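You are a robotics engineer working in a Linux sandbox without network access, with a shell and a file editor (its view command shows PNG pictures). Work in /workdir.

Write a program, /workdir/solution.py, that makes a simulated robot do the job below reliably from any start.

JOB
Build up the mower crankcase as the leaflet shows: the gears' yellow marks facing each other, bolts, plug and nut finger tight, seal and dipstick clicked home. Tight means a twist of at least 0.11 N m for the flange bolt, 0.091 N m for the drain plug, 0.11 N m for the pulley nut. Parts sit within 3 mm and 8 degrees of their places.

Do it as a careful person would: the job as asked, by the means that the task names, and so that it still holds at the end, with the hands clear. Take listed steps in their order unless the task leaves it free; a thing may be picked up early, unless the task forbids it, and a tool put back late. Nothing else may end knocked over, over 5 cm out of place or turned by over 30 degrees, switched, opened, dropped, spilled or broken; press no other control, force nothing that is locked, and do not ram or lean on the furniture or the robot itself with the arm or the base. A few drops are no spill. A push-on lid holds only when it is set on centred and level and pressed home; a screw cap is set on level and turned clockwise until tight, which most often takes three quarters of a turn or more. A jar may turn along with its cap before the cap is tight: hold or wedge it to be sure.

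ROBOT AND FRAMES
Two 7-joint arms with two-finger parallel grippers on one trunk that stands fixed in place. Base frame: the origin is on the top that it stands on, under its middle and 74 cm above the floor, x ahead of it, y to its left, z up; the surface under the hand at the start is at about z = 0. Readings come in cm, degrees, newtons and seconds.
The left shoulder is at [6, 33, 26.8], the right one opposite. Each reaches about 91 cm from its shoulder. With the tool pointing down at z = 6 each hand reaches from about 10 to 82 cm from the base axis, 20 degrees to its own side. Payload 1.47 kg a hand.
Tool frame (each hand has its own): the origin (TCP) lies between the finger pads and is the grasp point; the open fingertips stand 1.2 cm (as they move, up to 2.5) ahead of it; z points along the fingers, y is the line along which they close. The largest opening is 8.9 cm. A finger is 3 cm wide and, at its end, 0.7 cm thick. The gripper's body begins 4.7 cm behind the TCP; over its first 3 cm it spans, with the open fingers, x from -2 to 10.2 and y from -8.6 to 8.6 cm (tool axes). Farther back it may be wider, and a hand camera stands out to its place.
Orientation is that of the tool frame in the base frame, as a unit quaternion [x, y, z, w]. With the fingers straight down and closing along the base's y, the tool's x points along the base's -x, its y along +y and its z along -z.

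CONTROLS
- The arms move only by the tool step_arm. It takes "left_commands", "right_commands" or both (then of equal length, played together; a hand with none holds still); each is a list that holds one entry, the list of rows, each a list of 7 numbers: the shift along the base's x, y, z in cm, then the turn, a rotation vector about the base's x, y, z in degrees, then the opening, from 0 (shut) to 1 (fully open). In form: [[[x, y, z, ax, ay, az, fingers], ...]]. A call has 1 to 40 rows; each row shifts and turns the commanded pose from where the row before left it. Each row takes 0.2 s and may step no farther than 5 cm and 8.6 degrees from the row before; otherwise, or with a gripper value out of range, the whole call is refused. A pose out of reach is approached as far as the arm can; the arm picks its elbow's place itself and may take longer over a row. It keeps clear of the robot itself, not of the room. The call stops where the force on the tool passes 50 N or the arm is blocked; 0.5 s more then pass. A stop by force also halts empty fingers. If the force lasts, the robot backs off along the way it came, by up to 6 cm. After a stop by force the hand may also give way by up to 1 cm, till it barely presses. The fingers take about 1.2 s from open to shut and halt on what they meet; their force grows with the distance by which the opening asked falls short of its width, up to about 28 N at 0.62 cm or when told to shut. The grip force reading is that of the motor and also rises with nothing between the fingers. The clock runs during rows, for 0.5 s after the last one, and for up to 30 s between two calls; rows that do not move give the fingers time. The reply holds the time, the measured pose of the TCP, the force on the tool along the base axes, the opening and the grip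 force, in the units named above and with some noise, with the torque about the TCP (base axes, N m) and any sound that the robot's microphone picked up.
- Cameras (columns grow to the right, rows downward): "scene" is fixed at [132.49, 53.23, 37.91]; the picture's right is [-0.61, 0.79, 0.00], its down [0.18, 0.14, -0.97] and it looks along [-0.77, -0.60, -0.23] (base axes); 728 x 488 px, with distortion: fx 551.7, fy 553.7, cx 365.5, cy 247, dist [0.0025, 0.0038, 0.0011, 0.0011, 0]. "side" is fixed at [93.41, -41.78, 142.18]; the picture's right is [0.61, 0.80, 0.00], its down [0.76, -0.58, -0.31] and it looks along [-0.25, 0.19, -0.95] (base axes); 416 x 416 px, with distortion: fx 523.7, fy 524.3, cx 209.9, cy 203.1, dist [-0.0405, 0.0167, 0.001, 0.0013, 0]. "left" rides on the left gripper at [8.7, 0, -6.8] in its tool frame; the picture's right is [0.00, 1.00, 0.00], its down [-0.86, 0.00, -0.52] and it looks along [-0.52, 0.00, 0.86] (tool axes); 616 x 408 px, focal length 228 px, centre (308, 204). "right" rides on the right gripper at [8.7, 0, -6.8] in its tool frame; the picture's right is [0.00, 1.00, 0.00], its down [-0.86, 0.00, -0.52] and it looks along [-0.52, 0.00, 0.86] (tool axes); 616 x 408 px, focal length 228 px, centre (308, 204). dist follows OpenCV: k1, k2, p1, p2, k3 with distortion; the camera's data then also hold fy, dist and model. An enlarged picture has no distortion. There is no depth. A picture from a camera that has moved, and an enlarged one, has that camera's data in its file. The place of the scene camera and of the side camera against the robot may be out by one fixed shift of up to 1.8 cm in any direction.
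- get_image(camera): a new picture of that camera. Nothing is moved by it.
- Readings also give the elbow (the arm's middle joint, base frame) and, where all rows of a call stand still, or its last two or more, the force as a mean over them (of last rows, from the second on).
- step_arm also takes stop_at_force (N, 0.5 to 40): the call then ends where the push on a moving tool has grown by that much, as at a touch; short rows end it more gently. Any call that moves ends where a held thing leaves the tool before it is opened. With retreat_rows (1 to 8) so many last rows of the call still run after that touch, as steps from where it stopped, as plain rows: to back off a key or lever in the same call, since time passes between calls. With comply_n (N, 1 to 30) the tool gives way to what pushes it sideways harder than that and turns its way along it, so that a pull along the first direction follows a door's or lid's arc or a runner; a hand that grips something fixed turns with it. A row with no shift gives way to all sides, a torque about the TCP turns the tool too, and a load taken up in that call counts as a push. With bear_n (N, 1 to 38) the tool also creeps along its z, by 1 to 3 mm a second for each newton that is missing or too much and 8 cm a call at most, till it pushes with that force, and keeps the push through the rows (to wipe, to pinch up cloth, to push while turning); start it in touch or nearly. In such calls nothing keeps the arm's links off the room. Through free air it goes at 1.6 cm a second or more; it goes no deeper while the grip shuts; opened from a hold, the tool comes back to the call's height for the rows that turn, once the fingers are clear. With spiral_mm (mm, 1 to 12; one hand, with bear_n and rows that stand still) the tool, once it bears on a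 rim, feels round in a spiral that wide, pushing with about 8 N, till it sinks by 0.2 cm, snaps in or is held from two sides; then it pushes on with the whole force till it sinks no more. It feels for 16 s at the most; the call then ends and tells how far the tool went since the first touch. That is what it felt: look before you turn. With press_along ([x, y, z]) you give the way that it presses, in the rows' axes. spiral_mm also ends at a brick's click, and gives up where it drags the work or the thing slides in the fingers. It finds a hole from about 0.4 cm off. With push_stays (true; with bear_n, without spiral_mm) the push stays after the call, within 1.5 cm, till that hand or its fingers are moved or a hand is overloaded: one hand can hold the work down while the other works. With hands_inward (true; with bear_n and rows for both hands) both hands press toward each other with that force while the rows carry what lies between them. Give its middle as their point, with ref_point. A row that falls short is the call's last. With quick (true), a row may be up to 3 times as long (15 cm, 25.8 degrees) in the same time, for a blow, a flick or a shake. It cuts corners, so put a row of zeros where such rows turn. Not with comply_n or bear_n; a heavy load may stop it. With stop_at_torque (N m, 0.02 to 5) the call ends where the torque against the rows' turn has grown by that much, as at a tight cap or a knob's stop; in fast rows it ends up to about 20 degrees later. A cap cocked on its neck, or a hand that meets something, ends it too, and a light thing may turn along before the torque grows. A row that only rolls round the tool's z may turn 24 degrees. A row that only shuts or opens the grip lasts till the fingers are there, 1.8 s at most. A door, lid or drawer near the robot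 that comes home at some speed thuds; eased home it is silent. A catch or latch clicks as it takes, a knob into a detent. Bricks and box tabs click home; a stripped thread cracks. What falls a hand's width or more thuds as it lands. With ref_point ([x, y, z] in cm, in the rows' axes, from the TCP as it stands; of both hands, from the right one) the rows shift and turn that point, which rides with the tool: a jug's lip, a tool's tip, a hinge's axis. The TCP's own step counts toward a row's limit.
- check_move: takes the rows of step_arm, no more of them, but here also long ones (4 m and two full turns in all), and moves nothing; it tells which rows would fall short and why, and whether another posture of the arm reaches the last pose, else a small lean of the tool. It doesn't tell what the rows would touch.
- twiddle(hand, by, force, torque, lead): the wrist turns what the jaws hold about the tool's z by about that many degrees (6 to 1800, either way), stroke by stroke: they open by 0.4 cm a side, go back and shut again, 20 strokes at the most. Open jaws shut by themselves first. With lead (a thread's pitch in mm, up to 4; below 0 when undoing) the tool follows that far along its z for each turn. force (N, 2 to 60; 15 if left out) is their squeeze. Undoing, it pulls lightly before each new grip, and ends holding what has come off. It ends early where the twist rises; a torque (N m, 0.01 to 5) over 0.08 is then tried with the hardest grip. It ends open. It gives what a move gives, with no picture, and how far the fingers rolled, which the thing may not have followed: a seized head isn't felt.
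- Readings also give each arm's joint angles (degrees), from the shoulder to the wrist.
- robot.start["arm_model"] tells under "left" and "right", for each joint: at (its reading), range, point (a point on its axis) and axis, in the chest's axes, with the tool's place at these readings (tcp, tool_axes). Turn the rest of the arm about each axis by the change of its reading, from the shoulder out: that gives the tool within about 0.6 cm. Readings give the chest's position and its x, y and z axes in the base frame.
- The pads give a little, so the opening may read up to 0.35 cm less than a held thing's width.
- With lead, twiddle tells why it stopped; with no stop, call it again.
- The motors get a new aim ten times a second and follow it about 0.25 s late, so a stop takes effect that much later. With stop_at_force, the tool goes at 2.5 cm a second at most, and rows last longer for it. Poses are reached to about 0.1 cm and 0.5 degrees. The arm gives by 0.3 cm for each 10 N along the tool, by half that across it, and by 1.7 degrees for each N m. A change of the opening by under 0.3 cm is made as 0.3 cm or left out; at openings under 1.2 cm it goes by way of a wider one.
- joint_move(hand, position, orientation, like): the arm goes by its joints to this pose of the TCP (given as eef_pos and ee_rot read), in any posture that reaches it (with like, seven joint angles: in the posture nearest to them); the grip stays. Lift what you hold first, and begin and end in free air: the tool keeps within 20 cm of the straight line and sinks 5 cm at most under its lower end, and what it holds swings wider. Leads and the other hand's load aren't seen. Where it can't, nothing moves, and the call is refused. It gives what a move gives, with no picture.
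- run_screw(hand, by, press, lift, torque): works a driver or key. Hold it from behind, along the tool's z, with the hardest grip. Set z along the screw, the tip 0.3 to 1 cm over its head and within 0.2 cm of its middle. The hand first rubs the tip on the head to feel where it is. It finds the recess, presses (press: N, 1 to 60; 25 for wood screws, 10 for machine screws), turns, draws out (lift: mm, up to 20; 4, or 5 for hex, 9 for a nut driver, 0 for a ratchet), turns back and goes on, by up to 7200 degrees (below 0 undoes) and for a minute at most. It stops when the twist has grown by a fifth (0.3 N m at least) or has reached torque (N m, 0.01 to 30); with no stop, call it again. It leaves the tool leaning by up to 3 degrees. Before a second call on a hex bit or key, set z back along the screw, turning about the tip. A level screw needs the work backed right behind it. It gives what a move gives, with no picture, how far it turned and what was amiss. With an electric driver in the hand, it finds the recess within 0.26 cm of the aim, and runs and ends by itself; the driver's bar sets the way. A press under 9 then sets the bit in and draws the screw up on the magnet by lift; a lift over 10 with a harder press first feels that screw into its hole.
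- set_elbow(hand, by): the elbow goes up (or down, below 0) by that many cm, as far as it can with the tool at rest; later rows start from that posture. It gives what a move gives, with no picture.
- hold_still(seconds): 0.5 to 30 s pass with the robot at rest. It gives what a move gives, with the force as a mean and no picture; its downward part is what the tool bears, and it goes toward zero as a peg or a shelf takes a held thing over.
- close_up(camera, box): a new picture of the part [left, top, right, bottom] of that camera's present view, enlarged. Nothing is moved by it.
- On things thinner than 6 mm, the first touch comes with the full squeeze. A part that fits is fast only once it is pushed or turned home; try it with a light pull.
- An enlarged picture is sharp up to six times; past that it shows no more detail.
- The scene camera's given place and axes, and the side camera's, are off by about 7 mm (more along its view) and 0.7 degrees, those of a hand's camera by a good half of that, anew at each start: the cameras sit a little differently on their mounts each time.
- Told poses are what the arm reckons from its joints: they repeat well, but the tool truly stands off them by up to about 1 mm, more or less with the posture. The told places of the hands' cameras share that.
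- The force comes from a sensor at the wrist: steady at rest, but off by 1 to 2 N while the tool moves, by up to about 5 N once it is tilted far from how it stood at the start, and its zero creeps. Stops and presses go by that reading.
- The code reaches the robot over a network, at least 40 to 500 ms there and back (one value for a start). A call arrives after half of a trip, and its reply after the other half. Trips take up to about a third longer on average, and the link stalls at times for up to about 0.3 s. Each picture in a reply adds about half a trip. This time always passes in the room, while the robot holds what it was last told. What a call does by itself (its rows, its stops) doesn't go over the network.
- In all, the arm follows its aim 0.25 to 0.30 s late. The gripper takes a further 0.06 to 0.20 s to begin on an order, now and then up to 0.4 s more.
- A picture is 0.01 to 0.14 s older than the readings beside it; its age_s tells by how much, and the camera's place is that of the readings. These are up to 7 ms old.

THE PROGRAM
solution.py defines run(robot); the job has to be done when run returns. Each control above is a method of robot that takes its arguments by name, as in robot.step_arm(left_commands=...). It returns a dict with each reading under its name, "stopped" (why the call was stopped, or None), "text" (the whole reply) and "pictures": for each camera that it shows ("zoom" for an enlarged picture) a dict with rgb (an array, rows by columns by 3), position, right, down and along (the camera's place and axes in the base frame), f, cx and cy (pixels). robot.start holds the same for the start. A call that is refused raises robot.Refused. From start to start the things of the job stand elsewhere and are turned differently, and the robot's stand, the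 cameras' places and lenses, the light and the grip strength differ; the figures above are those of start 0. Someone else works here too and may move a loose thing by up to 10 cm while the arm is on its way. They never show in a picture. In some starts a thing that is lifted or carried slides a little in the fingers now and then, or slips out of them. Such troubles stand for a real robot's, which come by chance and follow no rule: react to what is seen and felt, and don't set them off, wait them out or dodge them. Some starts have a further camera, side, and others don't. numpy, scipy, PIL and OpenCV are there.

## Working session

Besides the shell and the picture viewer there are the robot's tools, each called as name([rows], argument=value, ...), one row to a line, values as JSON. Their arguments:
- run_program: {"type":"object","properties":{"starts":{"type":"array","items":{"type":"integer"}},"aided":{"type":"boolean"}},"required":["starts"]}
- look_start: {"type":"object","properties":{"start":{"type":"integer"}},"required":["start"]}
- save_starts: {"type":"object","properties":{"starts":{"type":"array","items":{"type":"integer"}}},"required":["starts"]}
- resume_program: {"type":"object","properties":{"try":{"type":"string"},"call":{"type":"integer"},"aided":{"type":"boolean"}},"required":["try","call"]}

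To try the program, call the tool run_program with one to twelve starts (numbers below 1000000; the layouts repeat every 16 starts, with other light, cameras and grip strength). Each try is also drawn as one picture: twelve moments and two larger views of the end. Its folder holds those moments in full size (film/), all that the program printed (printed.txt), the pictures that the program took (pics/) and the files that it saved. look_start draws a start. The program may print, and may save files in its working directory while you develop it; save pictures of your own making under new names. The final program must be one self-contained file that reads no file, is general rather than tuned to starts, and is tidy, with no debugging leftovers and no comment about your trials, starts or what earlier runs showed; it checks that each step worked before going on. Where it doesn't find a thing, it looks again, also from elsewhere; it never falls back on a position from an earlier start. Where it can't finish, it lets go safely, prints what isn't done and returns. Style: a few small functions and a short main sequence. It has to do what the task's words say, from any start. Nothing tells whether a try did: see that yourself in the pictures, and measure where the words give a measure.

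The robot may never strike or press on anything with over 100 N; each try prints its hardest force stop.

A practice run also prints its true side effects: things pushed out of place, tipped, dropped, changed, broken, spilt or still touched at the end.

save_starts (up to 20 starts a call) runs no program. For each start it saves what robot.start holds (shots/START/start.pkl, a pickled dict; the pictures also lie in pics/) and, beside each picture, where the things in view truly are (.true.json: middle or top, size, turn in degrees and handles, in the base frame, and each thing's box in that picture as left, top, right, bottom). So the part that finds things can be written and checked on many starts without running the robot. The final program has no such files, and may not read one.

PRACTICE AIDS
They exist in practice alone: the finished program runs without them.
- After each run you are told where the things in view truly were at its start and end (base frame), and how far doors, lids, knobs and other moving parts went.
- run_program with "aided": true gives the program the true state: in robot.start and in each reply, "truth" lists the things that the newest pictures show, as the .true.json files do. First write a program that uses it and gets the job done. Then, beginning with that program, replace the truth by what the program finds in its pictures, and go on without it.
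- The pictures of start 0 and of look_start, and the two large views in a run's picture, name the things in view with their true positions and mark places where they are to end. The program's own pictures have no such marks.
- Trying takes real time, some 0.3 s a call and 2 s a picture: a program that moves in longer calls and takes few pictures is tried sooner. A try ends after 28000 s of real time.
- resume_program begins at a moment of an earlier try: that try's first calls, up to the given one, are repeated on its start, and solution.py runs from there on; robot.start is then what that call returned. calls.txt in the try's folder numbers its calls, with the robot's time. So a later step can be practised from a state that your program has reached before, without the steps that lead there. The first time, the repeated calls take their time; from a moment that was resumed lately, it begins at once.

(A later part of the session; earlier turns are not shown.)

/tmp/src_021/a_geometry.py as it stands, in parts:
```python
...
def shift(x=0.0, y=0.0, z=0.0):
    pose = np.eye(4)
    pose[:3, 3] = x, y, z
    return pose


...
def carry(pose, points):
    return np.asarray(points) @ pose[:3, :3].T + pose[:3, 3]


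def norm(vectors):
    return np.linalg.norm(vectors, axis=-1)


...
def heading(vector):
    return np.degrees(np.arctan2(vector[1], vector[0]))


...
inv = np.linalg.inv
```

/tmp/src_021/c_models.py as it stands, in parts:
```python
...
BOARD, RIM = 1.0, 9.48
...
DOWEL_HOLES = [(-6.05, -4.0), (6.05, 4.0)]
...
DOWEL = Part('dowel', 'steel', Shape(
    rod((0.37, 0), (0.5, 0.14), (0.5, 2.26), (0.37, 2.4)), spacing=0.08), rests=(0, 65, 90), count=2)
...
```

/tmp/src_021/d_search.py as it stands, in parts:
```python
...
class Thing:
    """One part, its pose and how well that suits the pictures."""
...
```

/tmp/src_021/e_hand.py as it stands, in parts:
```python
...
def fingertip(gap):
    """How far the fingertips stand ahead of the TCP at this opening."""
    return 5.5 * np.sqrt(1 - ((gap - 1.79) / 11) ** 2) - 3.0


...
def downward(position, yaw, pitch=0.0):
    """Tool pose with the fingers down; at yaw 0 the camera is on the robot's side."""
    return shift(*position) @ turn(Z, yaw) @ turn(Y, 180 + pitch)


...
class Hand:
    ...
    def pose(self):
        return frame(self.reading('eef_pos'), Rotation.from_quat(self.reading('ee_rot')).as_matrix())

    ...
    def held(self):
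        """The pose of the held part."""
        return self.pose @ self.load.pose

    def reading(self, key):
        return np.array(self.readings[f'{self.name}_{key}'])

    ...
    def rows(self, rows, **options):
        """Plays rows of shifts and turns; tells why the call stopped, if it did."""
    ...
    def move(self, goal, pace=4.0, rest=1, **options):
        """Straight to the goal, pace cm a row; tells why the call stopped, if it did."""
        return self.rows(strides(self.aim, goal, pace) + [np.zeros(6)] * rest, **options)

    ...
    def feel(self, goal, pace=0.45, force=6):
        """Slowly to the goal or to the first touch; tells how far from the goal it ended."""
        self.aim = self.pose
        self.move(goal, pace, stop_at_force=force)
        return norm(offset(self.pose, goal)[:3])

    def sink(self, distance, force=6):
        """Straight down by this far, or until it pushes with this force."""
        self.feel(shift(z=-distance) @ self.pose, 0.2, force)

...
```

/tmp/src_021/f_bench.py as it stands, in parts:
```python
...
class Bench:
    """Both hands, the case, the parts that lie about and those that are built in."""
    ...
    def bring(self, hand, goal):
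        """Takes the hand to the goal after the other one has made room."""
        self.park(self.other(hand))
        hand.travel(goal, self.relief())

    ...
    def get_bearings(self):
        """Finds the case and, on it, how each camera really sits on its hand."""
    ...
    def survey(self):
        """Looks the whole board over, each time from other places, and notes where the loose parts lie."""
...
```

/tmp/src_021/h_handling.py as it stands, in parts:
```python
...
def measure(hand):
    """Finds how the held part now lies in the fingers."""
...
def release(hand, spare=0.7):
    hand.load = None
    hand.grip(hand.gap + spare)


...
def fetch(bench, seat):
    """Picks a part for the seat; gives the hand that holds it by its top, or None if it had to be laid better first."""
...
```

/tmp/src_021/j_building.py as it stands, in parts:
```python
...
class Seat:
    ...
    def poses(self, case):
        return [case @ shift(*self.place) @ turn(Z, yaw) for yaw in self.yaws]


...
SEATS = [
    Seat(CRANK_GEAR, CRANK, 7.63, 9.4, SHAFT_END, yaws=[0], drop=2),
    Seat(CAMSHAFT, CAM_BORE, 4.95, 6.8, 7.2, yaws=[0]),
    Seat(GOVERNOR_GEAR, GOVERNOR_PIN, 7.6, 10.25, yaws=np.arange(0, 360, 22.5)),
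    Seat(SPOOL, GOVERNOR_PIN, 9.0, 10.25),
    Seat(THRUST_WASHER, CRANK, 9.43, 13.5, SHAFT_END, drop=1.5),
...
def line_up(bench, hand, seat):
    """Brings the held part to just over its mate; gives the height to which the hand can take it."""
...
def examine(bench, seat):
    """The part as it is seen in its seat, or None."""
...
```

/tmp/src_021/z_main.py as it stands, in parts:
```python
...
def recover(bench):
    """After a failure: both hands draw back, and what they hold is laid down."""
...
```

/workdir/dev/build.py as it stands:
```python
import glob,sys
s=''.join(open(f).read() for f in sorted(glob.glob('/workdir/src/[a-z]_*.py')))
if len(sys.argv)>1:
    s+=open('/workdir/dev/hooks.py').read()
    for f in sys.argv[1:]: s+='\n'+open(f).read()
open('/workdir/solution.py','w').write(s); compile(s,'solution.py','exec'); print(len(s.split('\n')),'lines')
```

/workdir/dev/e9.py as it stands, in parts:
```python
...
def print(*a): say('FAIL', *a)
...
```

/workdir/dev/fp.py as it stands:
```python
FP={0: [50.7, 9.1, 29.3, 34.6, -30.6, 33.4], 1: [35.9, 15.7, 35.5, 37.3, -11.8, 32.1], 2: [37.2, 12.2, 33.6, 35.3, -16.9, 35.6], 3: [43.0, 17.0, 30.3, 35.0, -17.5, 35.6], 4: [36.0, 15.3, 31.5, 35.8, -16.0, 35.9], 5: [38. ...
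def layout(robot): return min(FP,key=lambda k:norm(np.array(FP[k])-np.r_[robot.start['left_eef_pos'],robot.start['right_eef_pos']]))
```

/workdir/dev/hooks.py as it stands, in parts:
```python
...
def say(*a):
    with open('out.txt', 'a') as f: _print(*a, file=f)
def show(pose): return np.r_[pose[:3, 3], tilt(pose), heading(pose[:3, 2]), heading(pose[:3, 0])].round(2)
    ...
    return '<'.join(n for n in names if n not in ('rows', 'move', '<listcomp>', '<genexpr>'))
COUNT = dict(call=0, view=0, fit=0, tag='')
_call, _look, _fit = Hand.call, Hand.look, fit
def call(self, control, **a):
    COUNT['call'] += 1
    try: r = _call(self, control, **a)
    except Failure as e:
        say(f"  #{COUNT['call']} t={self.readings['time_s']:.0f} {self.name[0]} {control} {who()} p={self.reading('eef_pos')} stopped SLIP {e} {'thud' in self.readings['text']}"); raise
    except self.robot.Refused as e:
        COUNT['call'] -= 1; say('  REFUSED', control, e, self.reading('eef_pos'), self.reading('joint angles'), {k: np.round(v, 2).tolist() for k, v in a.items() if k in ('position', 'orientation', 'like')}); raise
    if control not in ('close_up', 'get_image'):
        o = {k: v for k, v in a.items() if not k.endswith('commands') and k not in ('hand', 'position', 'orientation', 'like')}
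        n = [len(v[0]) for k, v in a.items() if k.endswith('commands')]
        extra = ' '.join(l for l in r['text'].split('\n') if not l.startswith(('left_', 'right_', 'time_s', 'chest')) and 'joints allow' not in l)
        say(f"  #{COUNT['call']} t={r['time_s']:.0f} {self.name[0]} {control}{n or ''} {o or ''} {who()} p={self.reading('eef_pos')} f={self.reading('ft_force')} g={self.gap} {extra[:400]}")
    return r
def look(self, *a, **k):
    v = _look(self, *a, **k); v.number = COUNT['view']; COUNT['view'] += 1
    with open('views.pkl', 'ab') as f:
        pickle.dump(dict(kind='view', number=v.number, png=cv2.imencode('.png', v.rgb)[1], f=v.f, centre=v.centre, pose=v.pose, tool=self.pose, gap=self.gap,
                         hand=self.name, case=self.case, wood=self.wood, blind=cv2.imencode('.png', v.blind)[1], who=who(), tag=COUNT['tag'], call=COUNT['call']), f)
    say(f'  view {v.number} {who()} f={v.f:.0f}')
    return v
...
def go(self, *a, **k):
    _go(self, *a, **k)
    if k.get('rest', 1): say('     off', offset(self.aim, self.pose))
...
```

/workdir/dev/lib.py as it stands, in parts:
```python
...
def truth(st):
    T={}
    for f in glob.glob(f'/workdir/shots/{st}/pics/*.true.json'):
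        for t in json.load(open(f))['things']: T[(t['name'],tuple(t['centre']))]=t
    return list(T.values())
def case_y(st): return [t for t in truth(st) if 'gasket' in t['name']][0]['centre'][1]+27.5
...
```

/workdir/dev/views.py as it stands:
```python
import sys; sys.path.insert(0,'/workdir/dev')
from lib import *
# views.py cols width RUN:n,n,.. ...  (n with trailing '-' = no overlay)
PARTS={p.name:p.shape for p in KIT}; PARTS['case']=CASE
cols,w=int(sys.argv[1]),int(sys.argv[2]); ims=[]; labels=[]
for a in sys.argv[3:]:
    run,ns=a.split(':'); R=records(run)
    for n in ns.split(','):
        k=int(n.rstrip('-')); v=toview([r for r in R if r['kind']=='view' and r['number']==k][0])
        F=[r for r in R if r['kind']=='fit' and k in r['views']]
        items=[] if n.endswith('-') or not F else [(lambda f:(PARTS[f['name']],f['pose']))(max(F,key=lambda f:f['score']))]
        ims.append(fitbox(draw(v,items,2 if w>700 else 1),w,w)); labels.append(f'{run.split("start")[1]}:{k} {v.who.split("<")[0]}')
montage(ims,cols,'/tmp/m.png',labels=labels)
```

View /tmp/m.png

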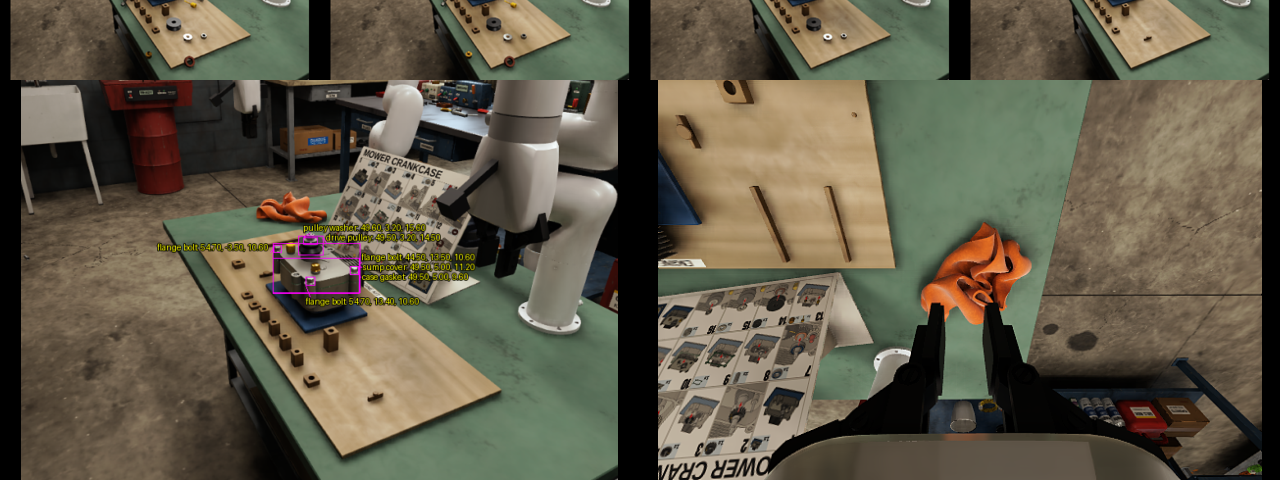

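```bash
cd /workdir && for r in runs/02[01]_start*; do echo == $r; grep -n "SLIP\|thud" $r/out.txt | cut -c1-230; done; cd dev; python3 - <<'E'
from lib import *
import collections
T=collections.defaultdict(list)
for st in range(16):
    c=case_y(st)
    for t in truth(st): T[t['name']].append((st,round(t['centre'][0]-49.5,1),round(t['centre'][1]-c,1),t['centre'][2],t['tilt']))
for n,v in T.items():
    print(n,len(v),'tilts',collections.Counter(x[4] for x in v).most_common(14))
E
```

```text
== runs/020_start0
== runs/020_start1
== runs/020_start10
== runs/020_start13
== runs/020_start14
== runs/020_start3
== runs/020_start4
== runs/020_start8
== runs/021_start0
333:  #206 t=362 r joint_move swing<travel<bring<line_up<deliver p=[ 51.45 -23.91  20.13] stopped SLIP the governor spool slipped out of the fingers True
971:  #577 t=979 l joint_move swing<travel<bring<line_up<deliver p=[53.74  3.95 15.7 ] stopped SLIP the dowel slipped out of the fingers True
== runs/021_start1
289:  #185 t=327 r step_arm go<go<pick p=[63.16 -6.61  6.7 ] stopped SLIP the governor gear slipped out of the fingers False
761:  #472 t=810 r joint_move swing<travel<bring<line_up<deliver p=[49.44  8.07 22.05] stopped SLIP the bearing slipped out of the fingers False
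1752:  #1142 t=1884 r step_arm swing<travel<bring<line_up p=[48.46 22.2  17.94] stopped SLIP the dowel slipped out of the fingers True
== runs/021_start10
898:  #519 t=893 l joint_move swing<travel<bring<lay_down<lay_down p=[44.92 -6.82 16.18] stopped SLIP the bolt slipped out of the fingers True
== runs/021_start13
== runs/021_start14
== runs/021_start3
== runs/021_start4
1806:  #1052 t=2290 l step_arm go<go<pick p=[42.94 20.66  7.89] stopped SLIP the dipstick slipped out of the fingers False
== runs/021_start8
crank gear 16 tilts [(0, 16)]
camshaft 16 tilts [(0, 16)]
governor gear 16 tilts [(0, 16)]
governor spool 16 tilts [(0, 16)]
thrust washer 16 tilts [(0, 16)]
crank bearing 16 tilts [(0, 16)]
dowel pin 32 tilts [(0, 22), (90, 9), (61, 1)]
case gasket 16 tilts [(0, 16)]
sump cover 16 tilts [(0, 15), (5, 1)]
drive pulley 16 tilts [(0, 13), (12, 1), (14, 1), (16, 1)]
pulley washer 16 tilts [(0, 16)]
flange bolt 64 tilts [(78, 50), (0, 6), (55, 2), (111, 1), (110, 1), (71, 1), (104, 1), (77, 1), (109, 1)]
```

```bash
cd /workdir && cat dev/t_plan.py | head -60; cat dev/mock.py; for r in runs/021_start*; do echo == $r; grep "^STEP" $r/out.txt | awk '{printf "%s:%d ", $2, $NF}'; echo; done
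```

```text
import sys; sys.path.insert(0,'/workdir/dev')
import os; os.environ['OMP_NUM_THREADS']=os.environ['OPENBLAS_NUM_THREADS']='1'
from lib import *
PARTS={p.name:p for p in KIT}
st=int(sys.argv[1]); R=records(f'009_start{st}'); b=Bench(FakeRobot(st))
K=[r for r in R if r['kind']=='view'][-1]['case']; b.case=K; b.ground=Relief(K)
for h in b.hands: h.case=K
for seat in SEATS:
    t=time.process_time(); out=[]
    for h in b.hands:
        gs=[g for g in top_grasps(seat.part)]
        if len(seat.yaws)>2: gs=gs[:3]
        res=[(placing(b,h,seat,g),g) for g in gs]; ok=[r for r in res if r[0][0]<np.inf]
        if ok:
            (c,pose,drop),g=min(ok,key=lambda r:r[0][0]+r[1].cost); T=pose@g.tool
            out.append(f'{h.name[0]} {len(ok)}/{len(res)} cost {c:.2f} drop {drop:.2f} share {g.cost/.6} yaw {heading(-T[:3,0]):.0f} j {h.joints_for(shift(z=drop)@T).round()[[0,1,6]]}')
        else: out.append(h.name+' NONE')
    print(seat.part.name,*out,f'{time.process_time()-t:.1f}s',sep=' | ')
    b.built.append(Thing(seat.part,seat.poses(K)[0]))
"""runs solution.py against a kinematic mock with vision stubbed out"""
import os, sys, pickle, time
os.environ['OMP_NUM_THREADS']=os.environ['OPENBLAS_NUM_THREADS']='1'
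sys.path.insert(0,'/workdir/dev')
st=int(sys.argv[1]); import lib
rec=lib.records(sys.argv[2]) if len(sys.argv)>2 else None
os.makedirs('/workdir/runs/mock',exist_ok=True); os.chdir('/workdir/runs/mock')
for f in ('out.txt','views.pkl'):
    if os.path.exists(f): os.remove(f)
G={}; exec(compile(open('/workdir/solution.py').read(),'solution.py','exec'),G); globals().update({k:v for k,v in G.items() if not k.startswith('__')})
c=lib.case_y(st%16); K=shift(49.5,c); PARTS={p.name:p for p in KIT}
if rec: LOOSE=[r for r in rec if r['kind']=='state'][0]['things'][0]
else:
    up=lambda p,x,y:(p.name,shift(49.5+x,c+y,1),.6,False)
    ly=lambda p,x,y,r,a:(p.name,shift(49.5+x,c+y,1)@turn(Z,a)@next(p.attitudes(r)),.6,False)
    LOOSE=[up(CRANK_GEAR,12,-30),up(CAMSHAFT,5,-22),up(GOVERNOR_GEAR,12,-14),up(SPOOL,0,-30),up(THRUST_WASHER,0,-16),up(BEARING,4,-34),ly(DOWEL,10,-19,90,30),up(DOWEL,10,-7),
      (GASKET.name,shift(41.5,c-27.5,2),.6,False),up(COVER,-8,27),ly(BOLT,0,16,78,0),ly(BOLT,0,22,78,120),ly(BOLT,10,28,78,200),up(BOLT,10,35),up(SEAL,0,35),ly(DIPSTICK,-8,14,90,90),ly(PLUG,4,28,180,0),up(PULLEY,6,22),up(PULLEY_WASHER,0,38),up(NUT,5,38)]
class Robot:
    class Refused(Exception): pass
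    def __init__(s):
        s.start=pickle.load(open(f'/workdir/shots/{st%16}/start.pkl','rb')); s.r={k:v for k,v in s.start.items() if k!='pictures'}
        s.h={n:Hand(s,n,s.r) for n in ('left','right')}; s.width=1; s.t=0
    def put(s,n,T):
        s.r[n+'_eef_pos']=T[:3,3].round(2).tolist(); s.r[n+'_ee_rot']=Rotation.from_matrix(T[:3,:3]).as_quat().tolist()
    def out(s,text='',**k): s.r['time_s']=s.t; return {**s.r,'stopped':None,'text':text,'pictures':{},**k}
    def step_arm(s,left_commands=None,right_commands=None,**o):
        for n,C in (('left',left_commands),('right',right_commands)):
            if C:
                T=s.h[n].pose; assert 1<=len(C[0])<=40
                for r in C[0]:
                    assert norm(np.array(r[:3]))<=5 and norm(np.array(r[3:6]))<=8.6 and 0<=r[6]<=1,r
                    T=nudge(T,np.array(r[:6]))
                s.put(n,T); g=r[6]*8.88; s.r[n+'_finger_gap']=g if g>0 else s.width; s.t+=.2*len(C[0])+1
                j=s.h[n].joints_for(T)
                if j is not None: s.r[n+'_joint angles']=j.tolist()
        return s.out()
    def joint_move(s,hand,position,orientation,like=None):
        s.put(hand,frame(position,Rotation.from_quat(orientation).as_matrix())); s.r[hand+'_joint angles']=like; s.t+=4; return s.out()
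    def twiddle(s,**k): s.t+=40; return s.out('the twist at the wrist rose to the torque asked for')
    def hold_still(s,**k): return s.out()
    def get_image(s,camera): return s.out(pictures={camera:s.start['pictures'][camera]})
    def close_up(s,camera,box): assert box[2]>box[0] and box[3]>box[1]; return s.out(pictures={'zoom':dict(s.start['pictures'][camera],rgb=s.start['pictures'][camera]['rgb'][::2,::2].copy())})
R=Robot()
G['_fit' if '_fit' in G else 'fit']=lambda shape,pose,*a,**k:(pose,.6)
G['scan']=lambda *a:[K]; G['calibrate']=lambda v,k:(CAMERA,K,.3); G['orient']=lambda p,T,v:T; G['greenness']=lambda *a:1
G['inventory']=lambda v,k,w:[Thing(PARTS[n],T,s) for n,T,s,_ in LOOSE]
G['candidates']=lambda part,v,m,k,*likely:[Thing(part,T,.6) for T in likely]
def _s(b):
    b.loose=b.loose or G['inventory'](0,0,0)
    for h in b.hands: h.wood=np.zeros(2,'f4')
G['Bench'].survey=_s
_c=G['close_on']
def close_on(hand,thing,width,*a): R.width=width-.1; return _c(hand,thing,width,*a)
G['close_on']=close_on
t=time.process_time(); G['run'](R); print('cpu',time.process_time()-t,'robot s',R.t)
== runs/021_start0
0:78 1:161 2:287 3:334 4:499 5:545 6:649 7:811 8:1346 9:1405 10:1477 11:1796 12:2116 13:2431 14:2691 15:2770 16:2862 17:2993 18:3063 19:3111 
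== runs/021_start1
0:80 1:249 2:302 3:433 4:495 5:587 6:1573 7:1806 8:2297 9:2359 
== runs/021_start10
0:79 1:164 2:222 3:289 4:353 5:411 6:527 7:598 8:692 9:808 10:864 11:1144 12:1424 13:1644 14:1961 15:2179 16:2308 17:2431 18:2481 19:2525 
== runs/021_start13
0:82 1:167 2:235 3:289 4:334 5:390 6:511 7:726 8:801 9:866 10:940 11:1118 12:1317 13:1521 14:1722 15:1806 16:1917 17:2035 18:2083 19:2123 
== runs/021_start14
0:79 1:164 2:218 3:272 4:317 5:365 6:467 7:654 8:957 9:1055 10:1188 11:1589 12:1826 13:2126 14:2901 15:2992 16:3116 17:3233 18:3292 19:3422 
== runs/021_start3
0:83 1:168 2:225 3:273 4:317 5:373 6:497 7:701 8:793 9:996 10:1049 11:1224 12:1424 13:1553 14:1668 15:1758 16:1853 17:1978 18:2026 19:2071 
== runs/021_start4
0:84 1:169 2:224 3:280 4:399 5:457 6:575 7:904 8:1002 9:1144 10:1202 11:1399 12:1657 13:1914 14:2186 15:2269 16:2420 17:2576 18:2622 19:2665 
== runs/021_start8
0:90 1:174 2:234 3:298 4:348 5:406 6:1142 7:1417 8:1530 9:1604 10:1671 11:1847 12:2107 13:2270 14:2416 15:2496 16:2682 17:2815 18:2880 19:2937 
```

```bash
cd /workdir && sed -n '322,336p;960,973p' runs/021_start0/out.txt | cut -c1-250; echo; sed -n '283,290p;748,762p;1742,1753p' runs/021_start1/out.txt | cut -c1-250; echo; sed -n '888,899p' runs/021_start10/out.txt | cut -c1-250;  echo; sed -n '1800,1807p' runs/021_start4/out.txt | cut -c1-250
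```

```text
     off [-0.01  0.02 -0.02  0.1  -0.1  -0.1 ]
  view 55 confirm<approach<pick<pick<fetch f=1290
  fit governor spool v55 confirm s=0.78 d=[ 0.    0.05 -0.07  0.2   0.2  -0.  ] -> [ 46.5  -50.87   1.03   0.45 -31.64  -0.28]
  #201 t=354 r step_arm[9] {'stop_at_force': 6} feel<reach_for<approach p=[ 46.5  -50.92   4.03] f=[-0.2  0.5 -0.4] g=2.64 
  #202 t=355 r step_arm[1]  grip<close_on<pick<pick p=[ 46.52 -50.92   4.05] f=[ 0.   0.4 -0.1] g=1.25 
  #203 t=357 r step_arm[7]  go<go<pick p=[ 46.52 -50.96   8.11] f=[-0.3  0.1 -0.1] g=1.25 
     off [-0.   -0.08  0.08 -0.45  0.15 -0.1 ]
  view 56 measure<line_up<deliver<install f=1161
  fit governor spool v56 measure s=0.69 d=[-0.06  0.05  0.08  0.12 -0.31 -0.08] -> [ 46.43 -50.92   5.02   0.77 -39.85  -0.2 ]
  fit governor spool v56 measure s=0.69 d=[-0.07  0.05  0.1   0.05 -0.21 -0.01] -> [ 46.41 -50.92   5.     0.66 -35.36  -0.27]
  #205 t=360 r step_arm[4]  go<go<travel p=[ 46.52 -50.95  20.19] f=[-0.1  0.4 -0.6] g=1.25 
  #206 t=362 r joint_move swing<travel<bring<line_up<deliver p=[ 51.45 -23.91  20.13] stopped SLIP the governor spool slipped out of the fingers True
FAIL the governor spool slipped out of the fingers; trying again
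  #207 t=364 r step_arm[6]  recover<install p=[ 51.55 -24.76  24.16] f=[ 0.   0.4 -0.6] g=0.0 
  #208 t=366 r joint_move  swing<travel<bring<survey<find p=[ 54.99 -22.46  32.02] f=[-0.3  0.1 -0.1] g=0.0 
     off [ 0.02 -0.   -0.02 -0.04  0.27 -0.05]
  view 137 confirm<approach<pick<pick<fetch f=1361
  fit dowel v137 confirm s=0.69 d=[-0.02 -0.   -0.02 -0.06 -0.03  0.  ] -> [ 49.69  11.9    1.     0.29 154.22  30.4 ]
  #572 t=972 l step_arm[9] {'stop_at_force': 6} feel<reach_for<approach p=[49.66 11.91  5.  ] f=[-0.9  0.  -0.4] g=2.48 
  #573 t=974 l step_arm[1]  grip<close_on<pick<pick p=[49.66 11.9   5.01] f=[-0.8 -0.2 -0.3] g=0.99 
  #574 t=976 l step_arm[6]  go<go<pick p=[49.64 11.9   9.04] f=[-0.9 -0.1 -0.6] g=0.99 
     off [-0.03 -0.01  0.05 -0.05 -0.4  -0.05]
  view 138 measure<line_up<deliver<install f=1190
  fit dowel v138 measure s=0.75 d=[ 0.03  0.06 -0.02 -0.19  0.5  -0.08] -> [ 49.66  11.84   5.05   0.81 138.22  30.48]
  fit dowel v138 measure s=0.74 d=[ 0.04  0.07 -0.04 -0.33  0.45 -0.07] -> [ 49.67  11.82   5.07   0.81 127.84  30.46]
  #576 t=978 l step_arm[2]  go<go<travel p=[49.61 11.93 14.93] f=[-0.7 -0.2 -0.6] g=0.99 
  #577 t=979 l joint_move swing<travel<bring<line_up<deliver p=[53.74  3.95 15.7 ] stopped SLIP the dowel slipped out of the fingers True
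FAIL the dowel slipped out of the fingers; trying again
  #578 t=981 l step_arm[6]  recover<install p=[53.58  4.12 19.72] f=[-0.9 -0.1 -0.6] g=0.0 

  #181 t=320 r step_arm[2]  go<go<travel p=[63.13 -6.64  7.06] f=[-0.1  0.2 -0.3] g=5.27 
     off [-0.02 -0.   -0.02 -0.03 -0.01 -0.1 ]
  view 49 confirm<approach<pick<pick<fetch f=978
  fit governor gear v49 confirm s=0.72 d=[ 0.02 -0.05 -0.01 -0.25 -0.16  0.22] -> [ 63.15  -6.7    0.93   0.36 100.18   3.83]
  #183 t=323 r step_arm[9] {'stop_at_force': 6} feel<reach_for<approach p=[63.12 -6.64  3.56] f=[ 0.2  0.  -0.1] g=5.27 
  #184 t=325 r step_arm[1]  grip<close_on<pick<pick p=[63.12 -6.63  3.58] f=[ 0.2 -0.2  0.1] g=3.93 
  #185 t=327 r step_arm go<go<pick p=[63.16 -6.61  6.7 ] stopped SLIP the governor gear slipped out of the fingers False
FAIL the governor gear slipped out of the fingers; trying again
  #464 t=798 r step_arm[1]  go<go<travel p=[ 54.61 -21.85   7.57] f=[-0.1 -0.1 -0.2] g=5.44 
  #465 t=800 r step_arm[2]  go<go<travel p=[ 54.56 -21.88   7.56] f=[ 0.  -0.1 -0.2] g=5.44 
     off [0.02 0.02 0.07 0.02 0.02 0.08]
  view 114 confirm<approach<pick<pick<fetch f=978
  fit bearing v114 confirm s=0.73 d=[-0.01 -0.    0.01  0.31  0.24  0.01] -> [ 54.52 -21.93   1.01   0.34  -9.92   0.27]
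  #467 t=802 r step_arm[9] {'stop_at_force': 6} feel<reach_for<approach p=[ 54.52 -21.96   3.93] f=[ 0.  -0.2  0.1] g=5.44 
  #468 t=804 r step_arm[1]  grip<close_on<pick<pick p=[ 54.55 -22.     3.95] f=[ 0.  -0.2 -0.1] g=3.97 
  #469 t=806 r step_arm[7]  go<go<pick p=[ 54.59 -21.98   7.94] f=[ 0.   0.  -1.2] g=3.97 
     off [ 0.05 -0.05 -0.06 -0.17  0.13  0.19]
  view 115 measure<line_up<deliver<install f=884
  fit bearing v115 measure s=0.83 d=[-0.08  0.08  0.02 -0.07 -0.28 -0.32] -> [ 54.48 -21.98   4.98   0.61   1.51   0.59]
  fit bearing v115 measure s=0.84 d=[-0.09  0.08  0.03 -0.09 -0.29 -0.85] -> [ 54.47 -21.98   4.97   0.62   3.03   1.11]
  #471 t=808 r step_arm[4]  go<go<travel p=[ 54.49 -22.    21.91] f=[-0.2  0.  -1.1] g=3.97 
  #472 t=810 r joint_move swing<travel<bring<line_up<deliver p=[49.44  8.07 22.05] stopped SLIP the bearing slipped out of the fingers False
FAIL the bearing slipped out of the fingers; trying again
  #1136 t=1872 l step_arm[1]  grip<release<pass_on<fetch p=[44.42 30.02 15.  ] f=[0.7 0.2 0.4] g=2.79 
  #1137 t=1874 l step_arm[7]  go<go<back_off p=[44.43 35.37 22.24] f=[0.7 0.2 0.3] g=2.79 
  #1138 t=1876 r step_arm[3]  go<go<back_off p=[44.45 23.68 19.29] f=[ 1.4  1.1 -0.6] g=0.97 
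  view 298 measure<line_up<deliver<install f=1290
  fit dowel v298 measure s=0.76 d=[ 0.01  0.05 -0.05 -0.67 -0.23 -0.  ] -> [ 44.43  26.13  15.99  36.58 -89.13 -90.25]
  fit dowel v298 measure s=0.76 d=[ 0.01  0.05 -0.05 -0.69 -0.29 -0.01] -> [ 44.43  26.12  16.    36.64 -89.09 -90.24]
  #1140 t=1878 l joint_move  swing<travel<park<bring<line_up p=[44.02 48.   29.99] f=[0.6 0.2 0.2] g=2.79 
  #1141 t=1880 l step_arm[2]  go<go<travel p=[44.01 47.98 29.98] f=[0.7 0.2 0.1] g=2.79 
     off [ 0.01 -0.02 -0.02 -0.11 -0.11 -0.23]
  REFUSED joint_move it found no way there; nothing moved [44.47 23.72 19.33] [ 48.1  27.2   4.6  97.4  39.5  31.7 111.9] {'position': [55.52, 14.01, 16.49], 'orientation': [0.97, 0.26, -0.0, -0.01], 'like': [43.31, 48.62, 0.0, 55.92, 0.61, 75.23, 12
  #1142 t=1884 r step_arm swing<travel<bring<line_up p=[48.46 22.2  17.94] stopped SLIP the dowel slipped out of the fingers True
FAIL the dowel slipped out of the fingers; trying again

  #513 t=881 l step_arm[2]  go<go<travel p=[65.27  7.7   7.61] f=[-1.3  0.   0.3] g=3.28 stops so far: 1, the hardest at 55 N
     off [-0.03  0.03  0.01 -0.25  0.21 -0.01]
  view 119 confirm<approach<pick<pick<fetch f=1222
  fit bolt v119 confirm s=0.60 d=[-0.06 -0.03  0.03  0.2   0.63  0.16] -> [ 61.5    8.55   1.29  78.73 -21.68  37.89]
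  #515 t=884 l step_arm[9] {'stop_at_force': 6} feel<reach_for<approach p=[65.3   7.6   4.09] f=[-1.2 -0.1  0.3] g=3.28 stops so far: 1, the hardest at 55 N
  #516 t=886 l step_arm[1]  grip<close_on<pick<pick p=[65.3   7.59  4.11] f=[-1.2 -0.3  0.4] g=1.85 stops so far: 1, the hardest at 55 N
  #517 t=888 l step_arm[6]  go<go<pick p=[65.3   7.6   8.08] f=[-1.1 -0.4  0.1] g=1.85 stops so far: 1, the hardest at 55 N
     off [ 0.03 -0.04 -0.01  0.21 -0.02 -0.17]
 LAY DOWN bolt
  #518 t=889 l step_arm[3]  go<go<travel p=[65.25  7.6  16.15] f=[-1.1 -0.3 -0.2] g=1.85 stops so far: 1, the hardest at 55 N
  #519 t=893 l joint_move swing<travel<bring<lay_down<lay_down p=[44.92 -6.82 16.18] stopped SLIP the bolt slipped out of the fingers True
FAIL the bolt slipped out of the fingers; trying again

  #1048 t=2284 l step_arm[2]  go<go<travel p=[42.68 21.64  7.78] f=[0.1 0.3 0.2] g=1.77 stops so far: 2, the hardest at 50 N
     off [ 0.03 -0.01 -0.01 -0.16  0.02  0.21]
  view 235 confirm<approach<pick<pick<fetch f=761
  fit dipstick v235 confirm s=0.71 d=[-0.03  0.03 -0.02 -0.31 -0.11 -0.19] -> [ 43.67  18.7    1.95  90.25 109.22 -63.49]
  #1050 t=2287 l step_arm[9] {'stop_at_force': 6} feel<reach_for<approach p=[42.98 20.67  4.43] f=[0.5 0.4 0.2] g=1.77 stops so far: 2, the hardest at 50 N
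  #1051 t=2288 l step_arm[1]  grip<close_on<pick<pick p=[42.98 20.68  4.43] f=[0.6 0.4 0.1] g=0.4 stops so far: 2, the hardest at 50 N
  #1052 t=2290 l step_arm go<go<pick p=[42.94 20.66  7.89] stopped SLIP the dipstick slipped out of the fingers False
FAIL the dipstick slipped out of the fingers; trying again
```

```bash
cd /workdir && python3 dev/log.py 021_start1 5 2>/dev/null | cut -c1-200 | head -70; sed -n '762,830p' runs/021_start1/out.txt | grep -v "joint_move\|  off\|go<go" | cut -c1-200 | head -50
```

```text
STEP 5 bearing call 348 t 587.2
 inspect bearing [54.75 -30.86 0.83 9.32 16.55 -0.46] -> ('bearing', ([54.98, -30.79, 0.99, 0.46, 35.2 , 0.1]), (0.45))
 pick bearing right tool [55. -30.78 3.97 179.54 -144.8 15.1] in part [0. 0. 2.99 180. -165. 15.] width 4.00 opening 5.40 cost 0.00 j [3. 21. 0. 124. -0. 36. -12.]
 LOWER from [49.49 8.11 13.68 0.23 -110.7 59.97] to 9.68
 #374 t=627 r [21] {'stop_at_force': 5} feel<sink p=[49.45 8.12 16.26] f=[0.1 -0.1 0.2] g=3.99 row 5 (right): TOUCH
 #375 t=639 r [3] {'bear_n': 8, 'spiral_mm': 3, } lower<lower p=[49.51 8.1 15.76] f=[0.1 -0.2 0.] g=3.99 the right tool went since the first touch: [0.05, 0.01, -0.52] row 3 (right): it sank and bears
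 #376 t=641 r [17]  feel<sink p=[49.51 8.11 15.76] f=[0.1 0. 0.1] g=3.99 row 4 (right): TOUCH
 #377 t=643 r [17] {'stop_at_force': 20} feel<sink p=[49.51 8.17 15.62] f=[1. 1.4 -1.6] g=3.99 row 8 (right): TOUCH
FAIL the bearing is not seen in the fingers; trying again
 LAY DOWN bearing
 inspect bearing [54.5 -21.97 1.05 0.49 -38.27 -14.66] -> ('bearing', ([54.51, -21.97, 1. , 0.29, 13.22, 0.02]), (0.44))
 pick bearing right tool [54.52 -21.96 3.99 179.71 -166.78 0.02] in part [0. 0. 2.99 180. 180. -0.] width 4.00 opening 5.40 cost 0.00 j [13. 22. 0. 122. 0. 36. 13.]
 LOWER from [49.48 8.14 13.77 0.51 114.11 60.44] to 9.64
 #409 t=690 r [22] {'stop_at_force': 5} feel<sink p=[49.48 8.15 16.28] f=[0. 0. 0.] g=3.97 row 5 (right): TOUCH
 #410 t=700 r [3] {'bear_n': 8, 'spiral_mm': 3, } lower<lower p=[49.53 8.26 15.74] f=[0.1 -0.3 0.3] g=3.97 the right tool went since the first touch: [0.05, 0.1, -0.55] row 3 (right): it sank and bear
 #411 t=701 r [17]  feel<sink p=[49.53 8.26 15.74] f=[0. -0.1 0.3] g=3.97 row 3 (right): TOUCH
 #412 t=706 r [17] {'stop_at_force': 20} feel<sink p=[49.71 8.56 14.16] f=[-0.1 -0.2 0.3] g=3.97 row 17 (right): TOUCH
FAIL the bearing is not seen in the fingers; trying again
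 LAY DOWN bearing
 inspect bearing [54.51 -21.98 1.03 0.07 10.24 -0.33] -> ('bearing', ([53.83, -22.09, 1. , 0.63, 79.92, 0.11]), (0.44))
 pick bearing right tool [53.84 -22.06 3.99 179.37 -100.08 0.11] in part [0. 0. 2.99 180. 180. -0.] width 4.00 opening 5.40 cost 0.00 j [13. 21. 0. 124. -1. 35. 14.]
 LOWER from [49.51 8.18 13.68 0.3 -23.47 60.12] to 9.69
 #444 t=753 r [21] {'stop_at_force': 5} feel<sink p=[49.52 8.17 16.24] f=[0. -0.4 -0.1] g=3.99 row 5 (right): TOUCH
 #445 t=766 r [3] {'bear_n': 8, 'spiral_mm': 3, } lower<lower p=[49.51 8.17 15.75] f=[-0.5 -0.8 0.1] g=3.99 the right tool went since the first touch: [0.0, -0.01, -0.49] row 3 (right): it sank and be
 #446 t=767 r [17]  feel<sink p=[49.51 8.17 15.75] f=[0.1 -0.4 0.] g=3.99 row 4 (right): TOUCH
FAIL the bearing is not seen in the fingers; trying again
 LAY DOWN bearing
 inspect bearing [54.48 -21.97 1.04 0.38 -69.19 0.28] -> ('bearing', ([54.53, -21.92, 1. , 0.27, 70.42, 0.26]), (0.44))
 pick bearing right tool [54.53 -21.91 3.99 179.73 -109.58 0.26] in part [0. 0. 2.99 180. 180. -0.] width 4.00 opening 5.40 cost 0.00 j [13. 22. 0. 122. -0. 36. 13.]
 #472 t=810 r joint_move swing<travel p=[49.44 8.07 22.05] stopped SLIP the bearing slipped out of the fingers False
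FAIL the bearing slipped out of the fingers; trying again
FAIL the bearing is nowhere to be seen; trying again
FAIL the bearing is nowhere to be seen; trying again
FAIL the bearing is nowhere to be seen; trying again
FAIL the bearing is nowhere to be seen; trying again
FAIL the bearing is nowhere to be seen; trying again
FAIL the bearing is nowhere to be seen; trying again
GAVE UP the bearing could not be built in
FAIL the bearing slipped out of the fingers; trying again
  #473 t=812 r step_arm[6]  recover<install p=[49.46  8.1  26.05] f=[ 0.2 -0.3 -0.4] g=0.0 
  view 116 survey<find<fetch<deliver<install f=632
  view 117 survey<find<fetch<deliver<install f=632
  view 118 survey<find<fetch<deliver<install f=632
  view 119 survey<find<fetch<deliver<install f=627
  view 120 survey<find<fetch<deliver<install f=623
  view 121 survey<find<fetch<deliver<install f=623
  view 122 survey<find<fetch<deliver<install f=627
  view 123 survey<find<fetch<deliver<install f=623
  view 124 survey<find<fetch<deliver<install f=623
  view 125 survey<find<fetch<deliver<install f=627
  view 126 survey<find<fetch<deliver<install f=627
  view 127 survey<find<fetch<deliver<install f=627
  view 128 survey<find<fetch<deliver<install f=632
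  view 129 survey<find<fetch<deliver<install f=627
  view 130 survey<find<fetch<deliver<install f=627
```

```bash
cd /workdir && python3 dev/views.py 3 520 021_start1:116,117,120,121 021_start0:57,139
```

```text
(no output)
```

View /tmp/m.png

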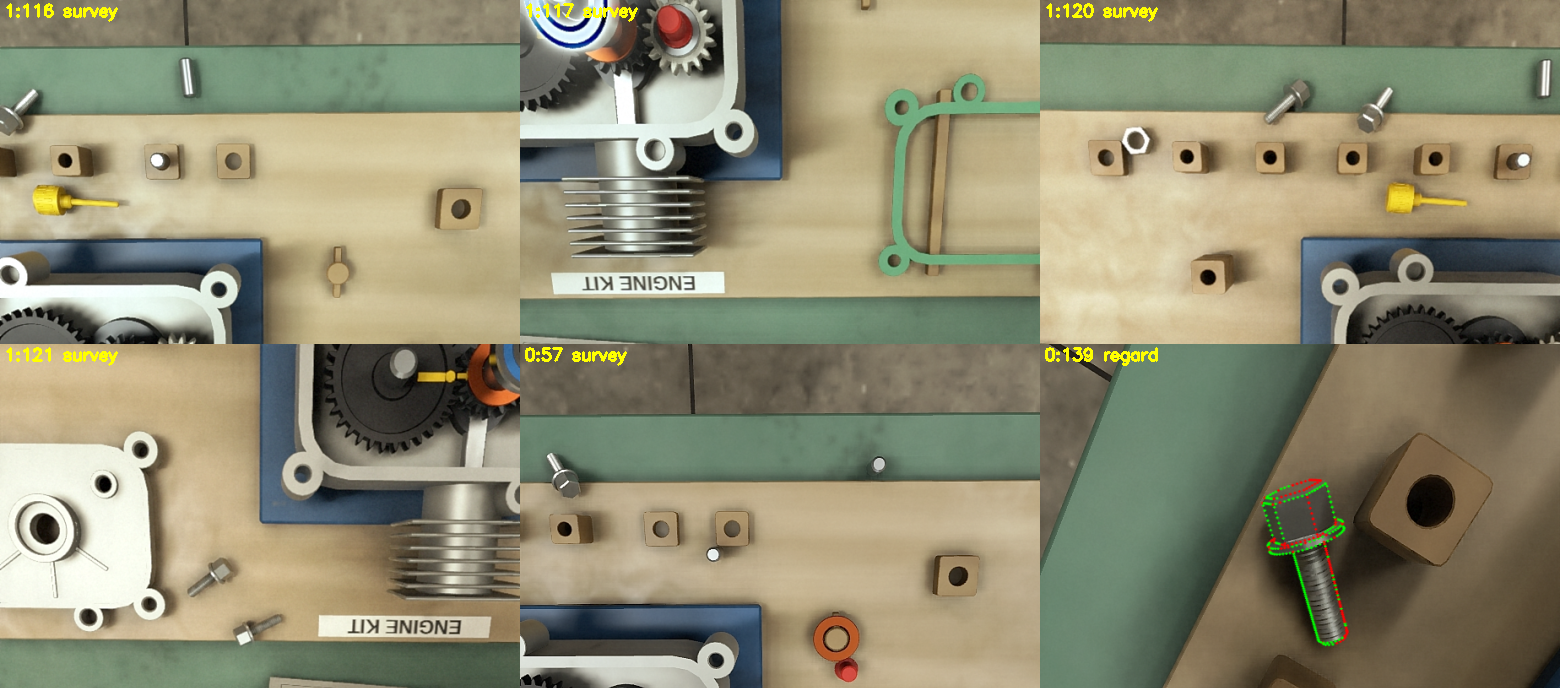

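```bash
cd /workdir && python3 - <<'E'
import re
s=open('dev/hooks.py').read()
s=s.replace("""f={self.reading('ft_force')} g={self.gap} {extra[:400]}")""","""f={self.reading('ft_force')} g={self.gap} j={self.reading('joint angles')[[0,1,2,6]].round()} w={time.time()-COUNT['wall']:.0f} {extra[:400]}")""")
s=s.replace("COUNT = dict(call=0,","COUNT = dict(wall=time.time(), call=0,")
open('dev/hooks.py','w').write(s)
E
cat > dev/e10.py <<'E'
def tell(b, hand, seat, label):
    top = carry(hand.case, seat.place + [0, 0, 1.6])
    hand.go(shift(z=max(top[2] + 4.5 - hand.aim[2, 3], 0)) @ hand.aim, 1.5)
    hand.look(top + np.array([[-1, -1, -1.5], [1, 1, 1.5]]), 0.3)
    for t in hand.readings.get('truth', []):
        if 'dowel' in t['name'] and norm(np.array(t['centre']) - top) < 3:
            say(' TRUTH', label, (np.array(t['centre']) - carry(b.case, seat.place * [1, 1, 0])).round(2), t['tilt'], t['yaw'], t['foot_top_z'])
def z(hand, label): say(' Z', label, carry(inv(hand.case), hand.held[:3, 3]), hand.reading('ft_force'))
def touch(hand, at, label):
    hand.go(shift(z=0.8) @ at, 1.5); hand.feel(shift(z=-1.2) @ at, 0.08, 2.5)
    say(' TOP', label, round(hand.pose[2, 3] - fingertip(0) - 2.4, 2), hand.reading('ft_force'))
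def trial(b, seat, mode):
    hand = fetch(b, seat) or fetch(b, seat)
    line_up(b, hand, seat); hand.sink(hand.held[2, 3] - 8.0, 5); z(hand, 'first')
    centre = hand.pose
    if mode != 2:
        hand.rows([np.zeros(6)] * 3, bear_n=8, spiral_mm=3, press_along=[0, 0, -1]); z(hand, 'spiral')
    if mode != 1:
        if mode == 0:
            hand.go(shift(z=hand.pose[2, 3] - centre[2, 3]) @ centre, 0.2); z(hand, 'centred')
        for force in (8, 14):
            sign = 1 if hand.reading('joint angles')[6] * hand.side > 0 else -1
            hand.rows([np.r_[0, 0, 0, 0, 0, a] for a in ([5] * 4 + [-5] * 8 + [5] * 4)], bear_n=force, press_along=[0, 0, -1], comply_n=2); z(hand, f'twist {force}')
    measure(hand); z(hand, 'measured')
    grip = hand.pose; release(hand, 0.8); tell(b, hand, seat, 'released')
    at = downward(carry(hand.case, seat.place + [0, 0, 2.8 + fingertip(0)]), heading(-grip[:3, 0]))
    hand.grip(0); touch(hand, at, 'a')
    for force in (15, 25, 38):
        hand.rows([np.zeros(6)] * 12, bear_n=force, press_along=[0, 0, -1]); say(' BORE', force, hand.pose[:3, 3] - at[:3, 3], hand.reading('ft_force'))
        touch(hand, at, f'after {force}')
    tell(b, hand, seat, 'bore'); touch(hand, at, 'b')
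    hand.move(shift(z=-2.2) @ hand.pose, 0.1); say(' PUSHED', hand.pose[:3, 3] - at[:3, 3], hand.reading('ft_force'))
    hand.aim = hand.pose; touch(hand, at, 'after 50'); tell(b, hand, seat, 'pushed')
    say(' EXAMINED', show(inv(b.case) @ examine(b, seat).pose))
    b.built.append(Thing(DOWEL, seat.poses(b.case)[0]))
def run(robot):
    n = layout(robot); say('layout', n); b = Bench(robot)
    b.get_bearings(); b.survey()
    try:
        if n == 4:
            hand = b.hands[1]; b.bring(hand, downward((36, -5, 19), 180, -30))
            for y in (-12, -4, 4): hand.look(np.array([[25, y - 3, 9], [22, y + 3, 17]]), 0)
            for hole in DOWEL_HOLES:
                at = carry(hand.case, (*hole, RIM))
                for lean in (0, 14):
                    T = downward(at + 8 * Z, 180, 15); T = shift(*(at + [15 * np.tan(np.radians(lean)), 0, 15] - (T @ hand.camera)[:3, 3])) @ T
                    b.bring(hand, T); hand.look(at + np.array([[-.8, -.8, 0], [.8, .8, 0]]), 0)
    except Exception: say(traceback.format_exc())
    for k, mode in zip((6, 7), {4: (0, 1), 10: (1, 2), 13: (2, 0)}.get(n, (0, 2))):
        say('STEP', k, 'mode', mode, 'call', COUNT['call'], 't', b.hands[0].readings['time_s'])
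        try: trial(b, SEATS[k], mode)
        except Exception:
            say('GAVE UP', traceback.format_exc()); recover(b)
E
python3 dev/build.py dev/fp.py dev/e10.py && python3 dev/mock.py 4 && grep -n "Traceback\|GAVE\|Error" -A3 runs/mock/out.txt | head -30; tail -5 runs/mock/out.txt
```

```text
1715 lines
cpu 4.1850002989999995 robot s 354.39999999999986
  fit dowel v40 examine s=0.60 d=[0. 0. 0. 0. 0. 0.] -> [55.55  9.    8.3   0.    0.    0.  ]
  fit dowel v40 examine s=0.60 d=[0. 0. 0. 0. 0. 0.] -> [55.55  9.    8.7   0.    0.    0.  ]
  fit dowel v40 examine s=0.60 d=[0. 0. 0. 0. 0. 0.] -> [55.55  9.    9.1   0.    0.    0.  ]
  fit dowel v40 examine s=0.60 d=[0. 0. 0. 0. 0. 0.] -> [55.55  9.    9.5   0.    0.    0.  ]
 EXAMINED [6.05 4.   8.3  0.   0.   0.  ]
```

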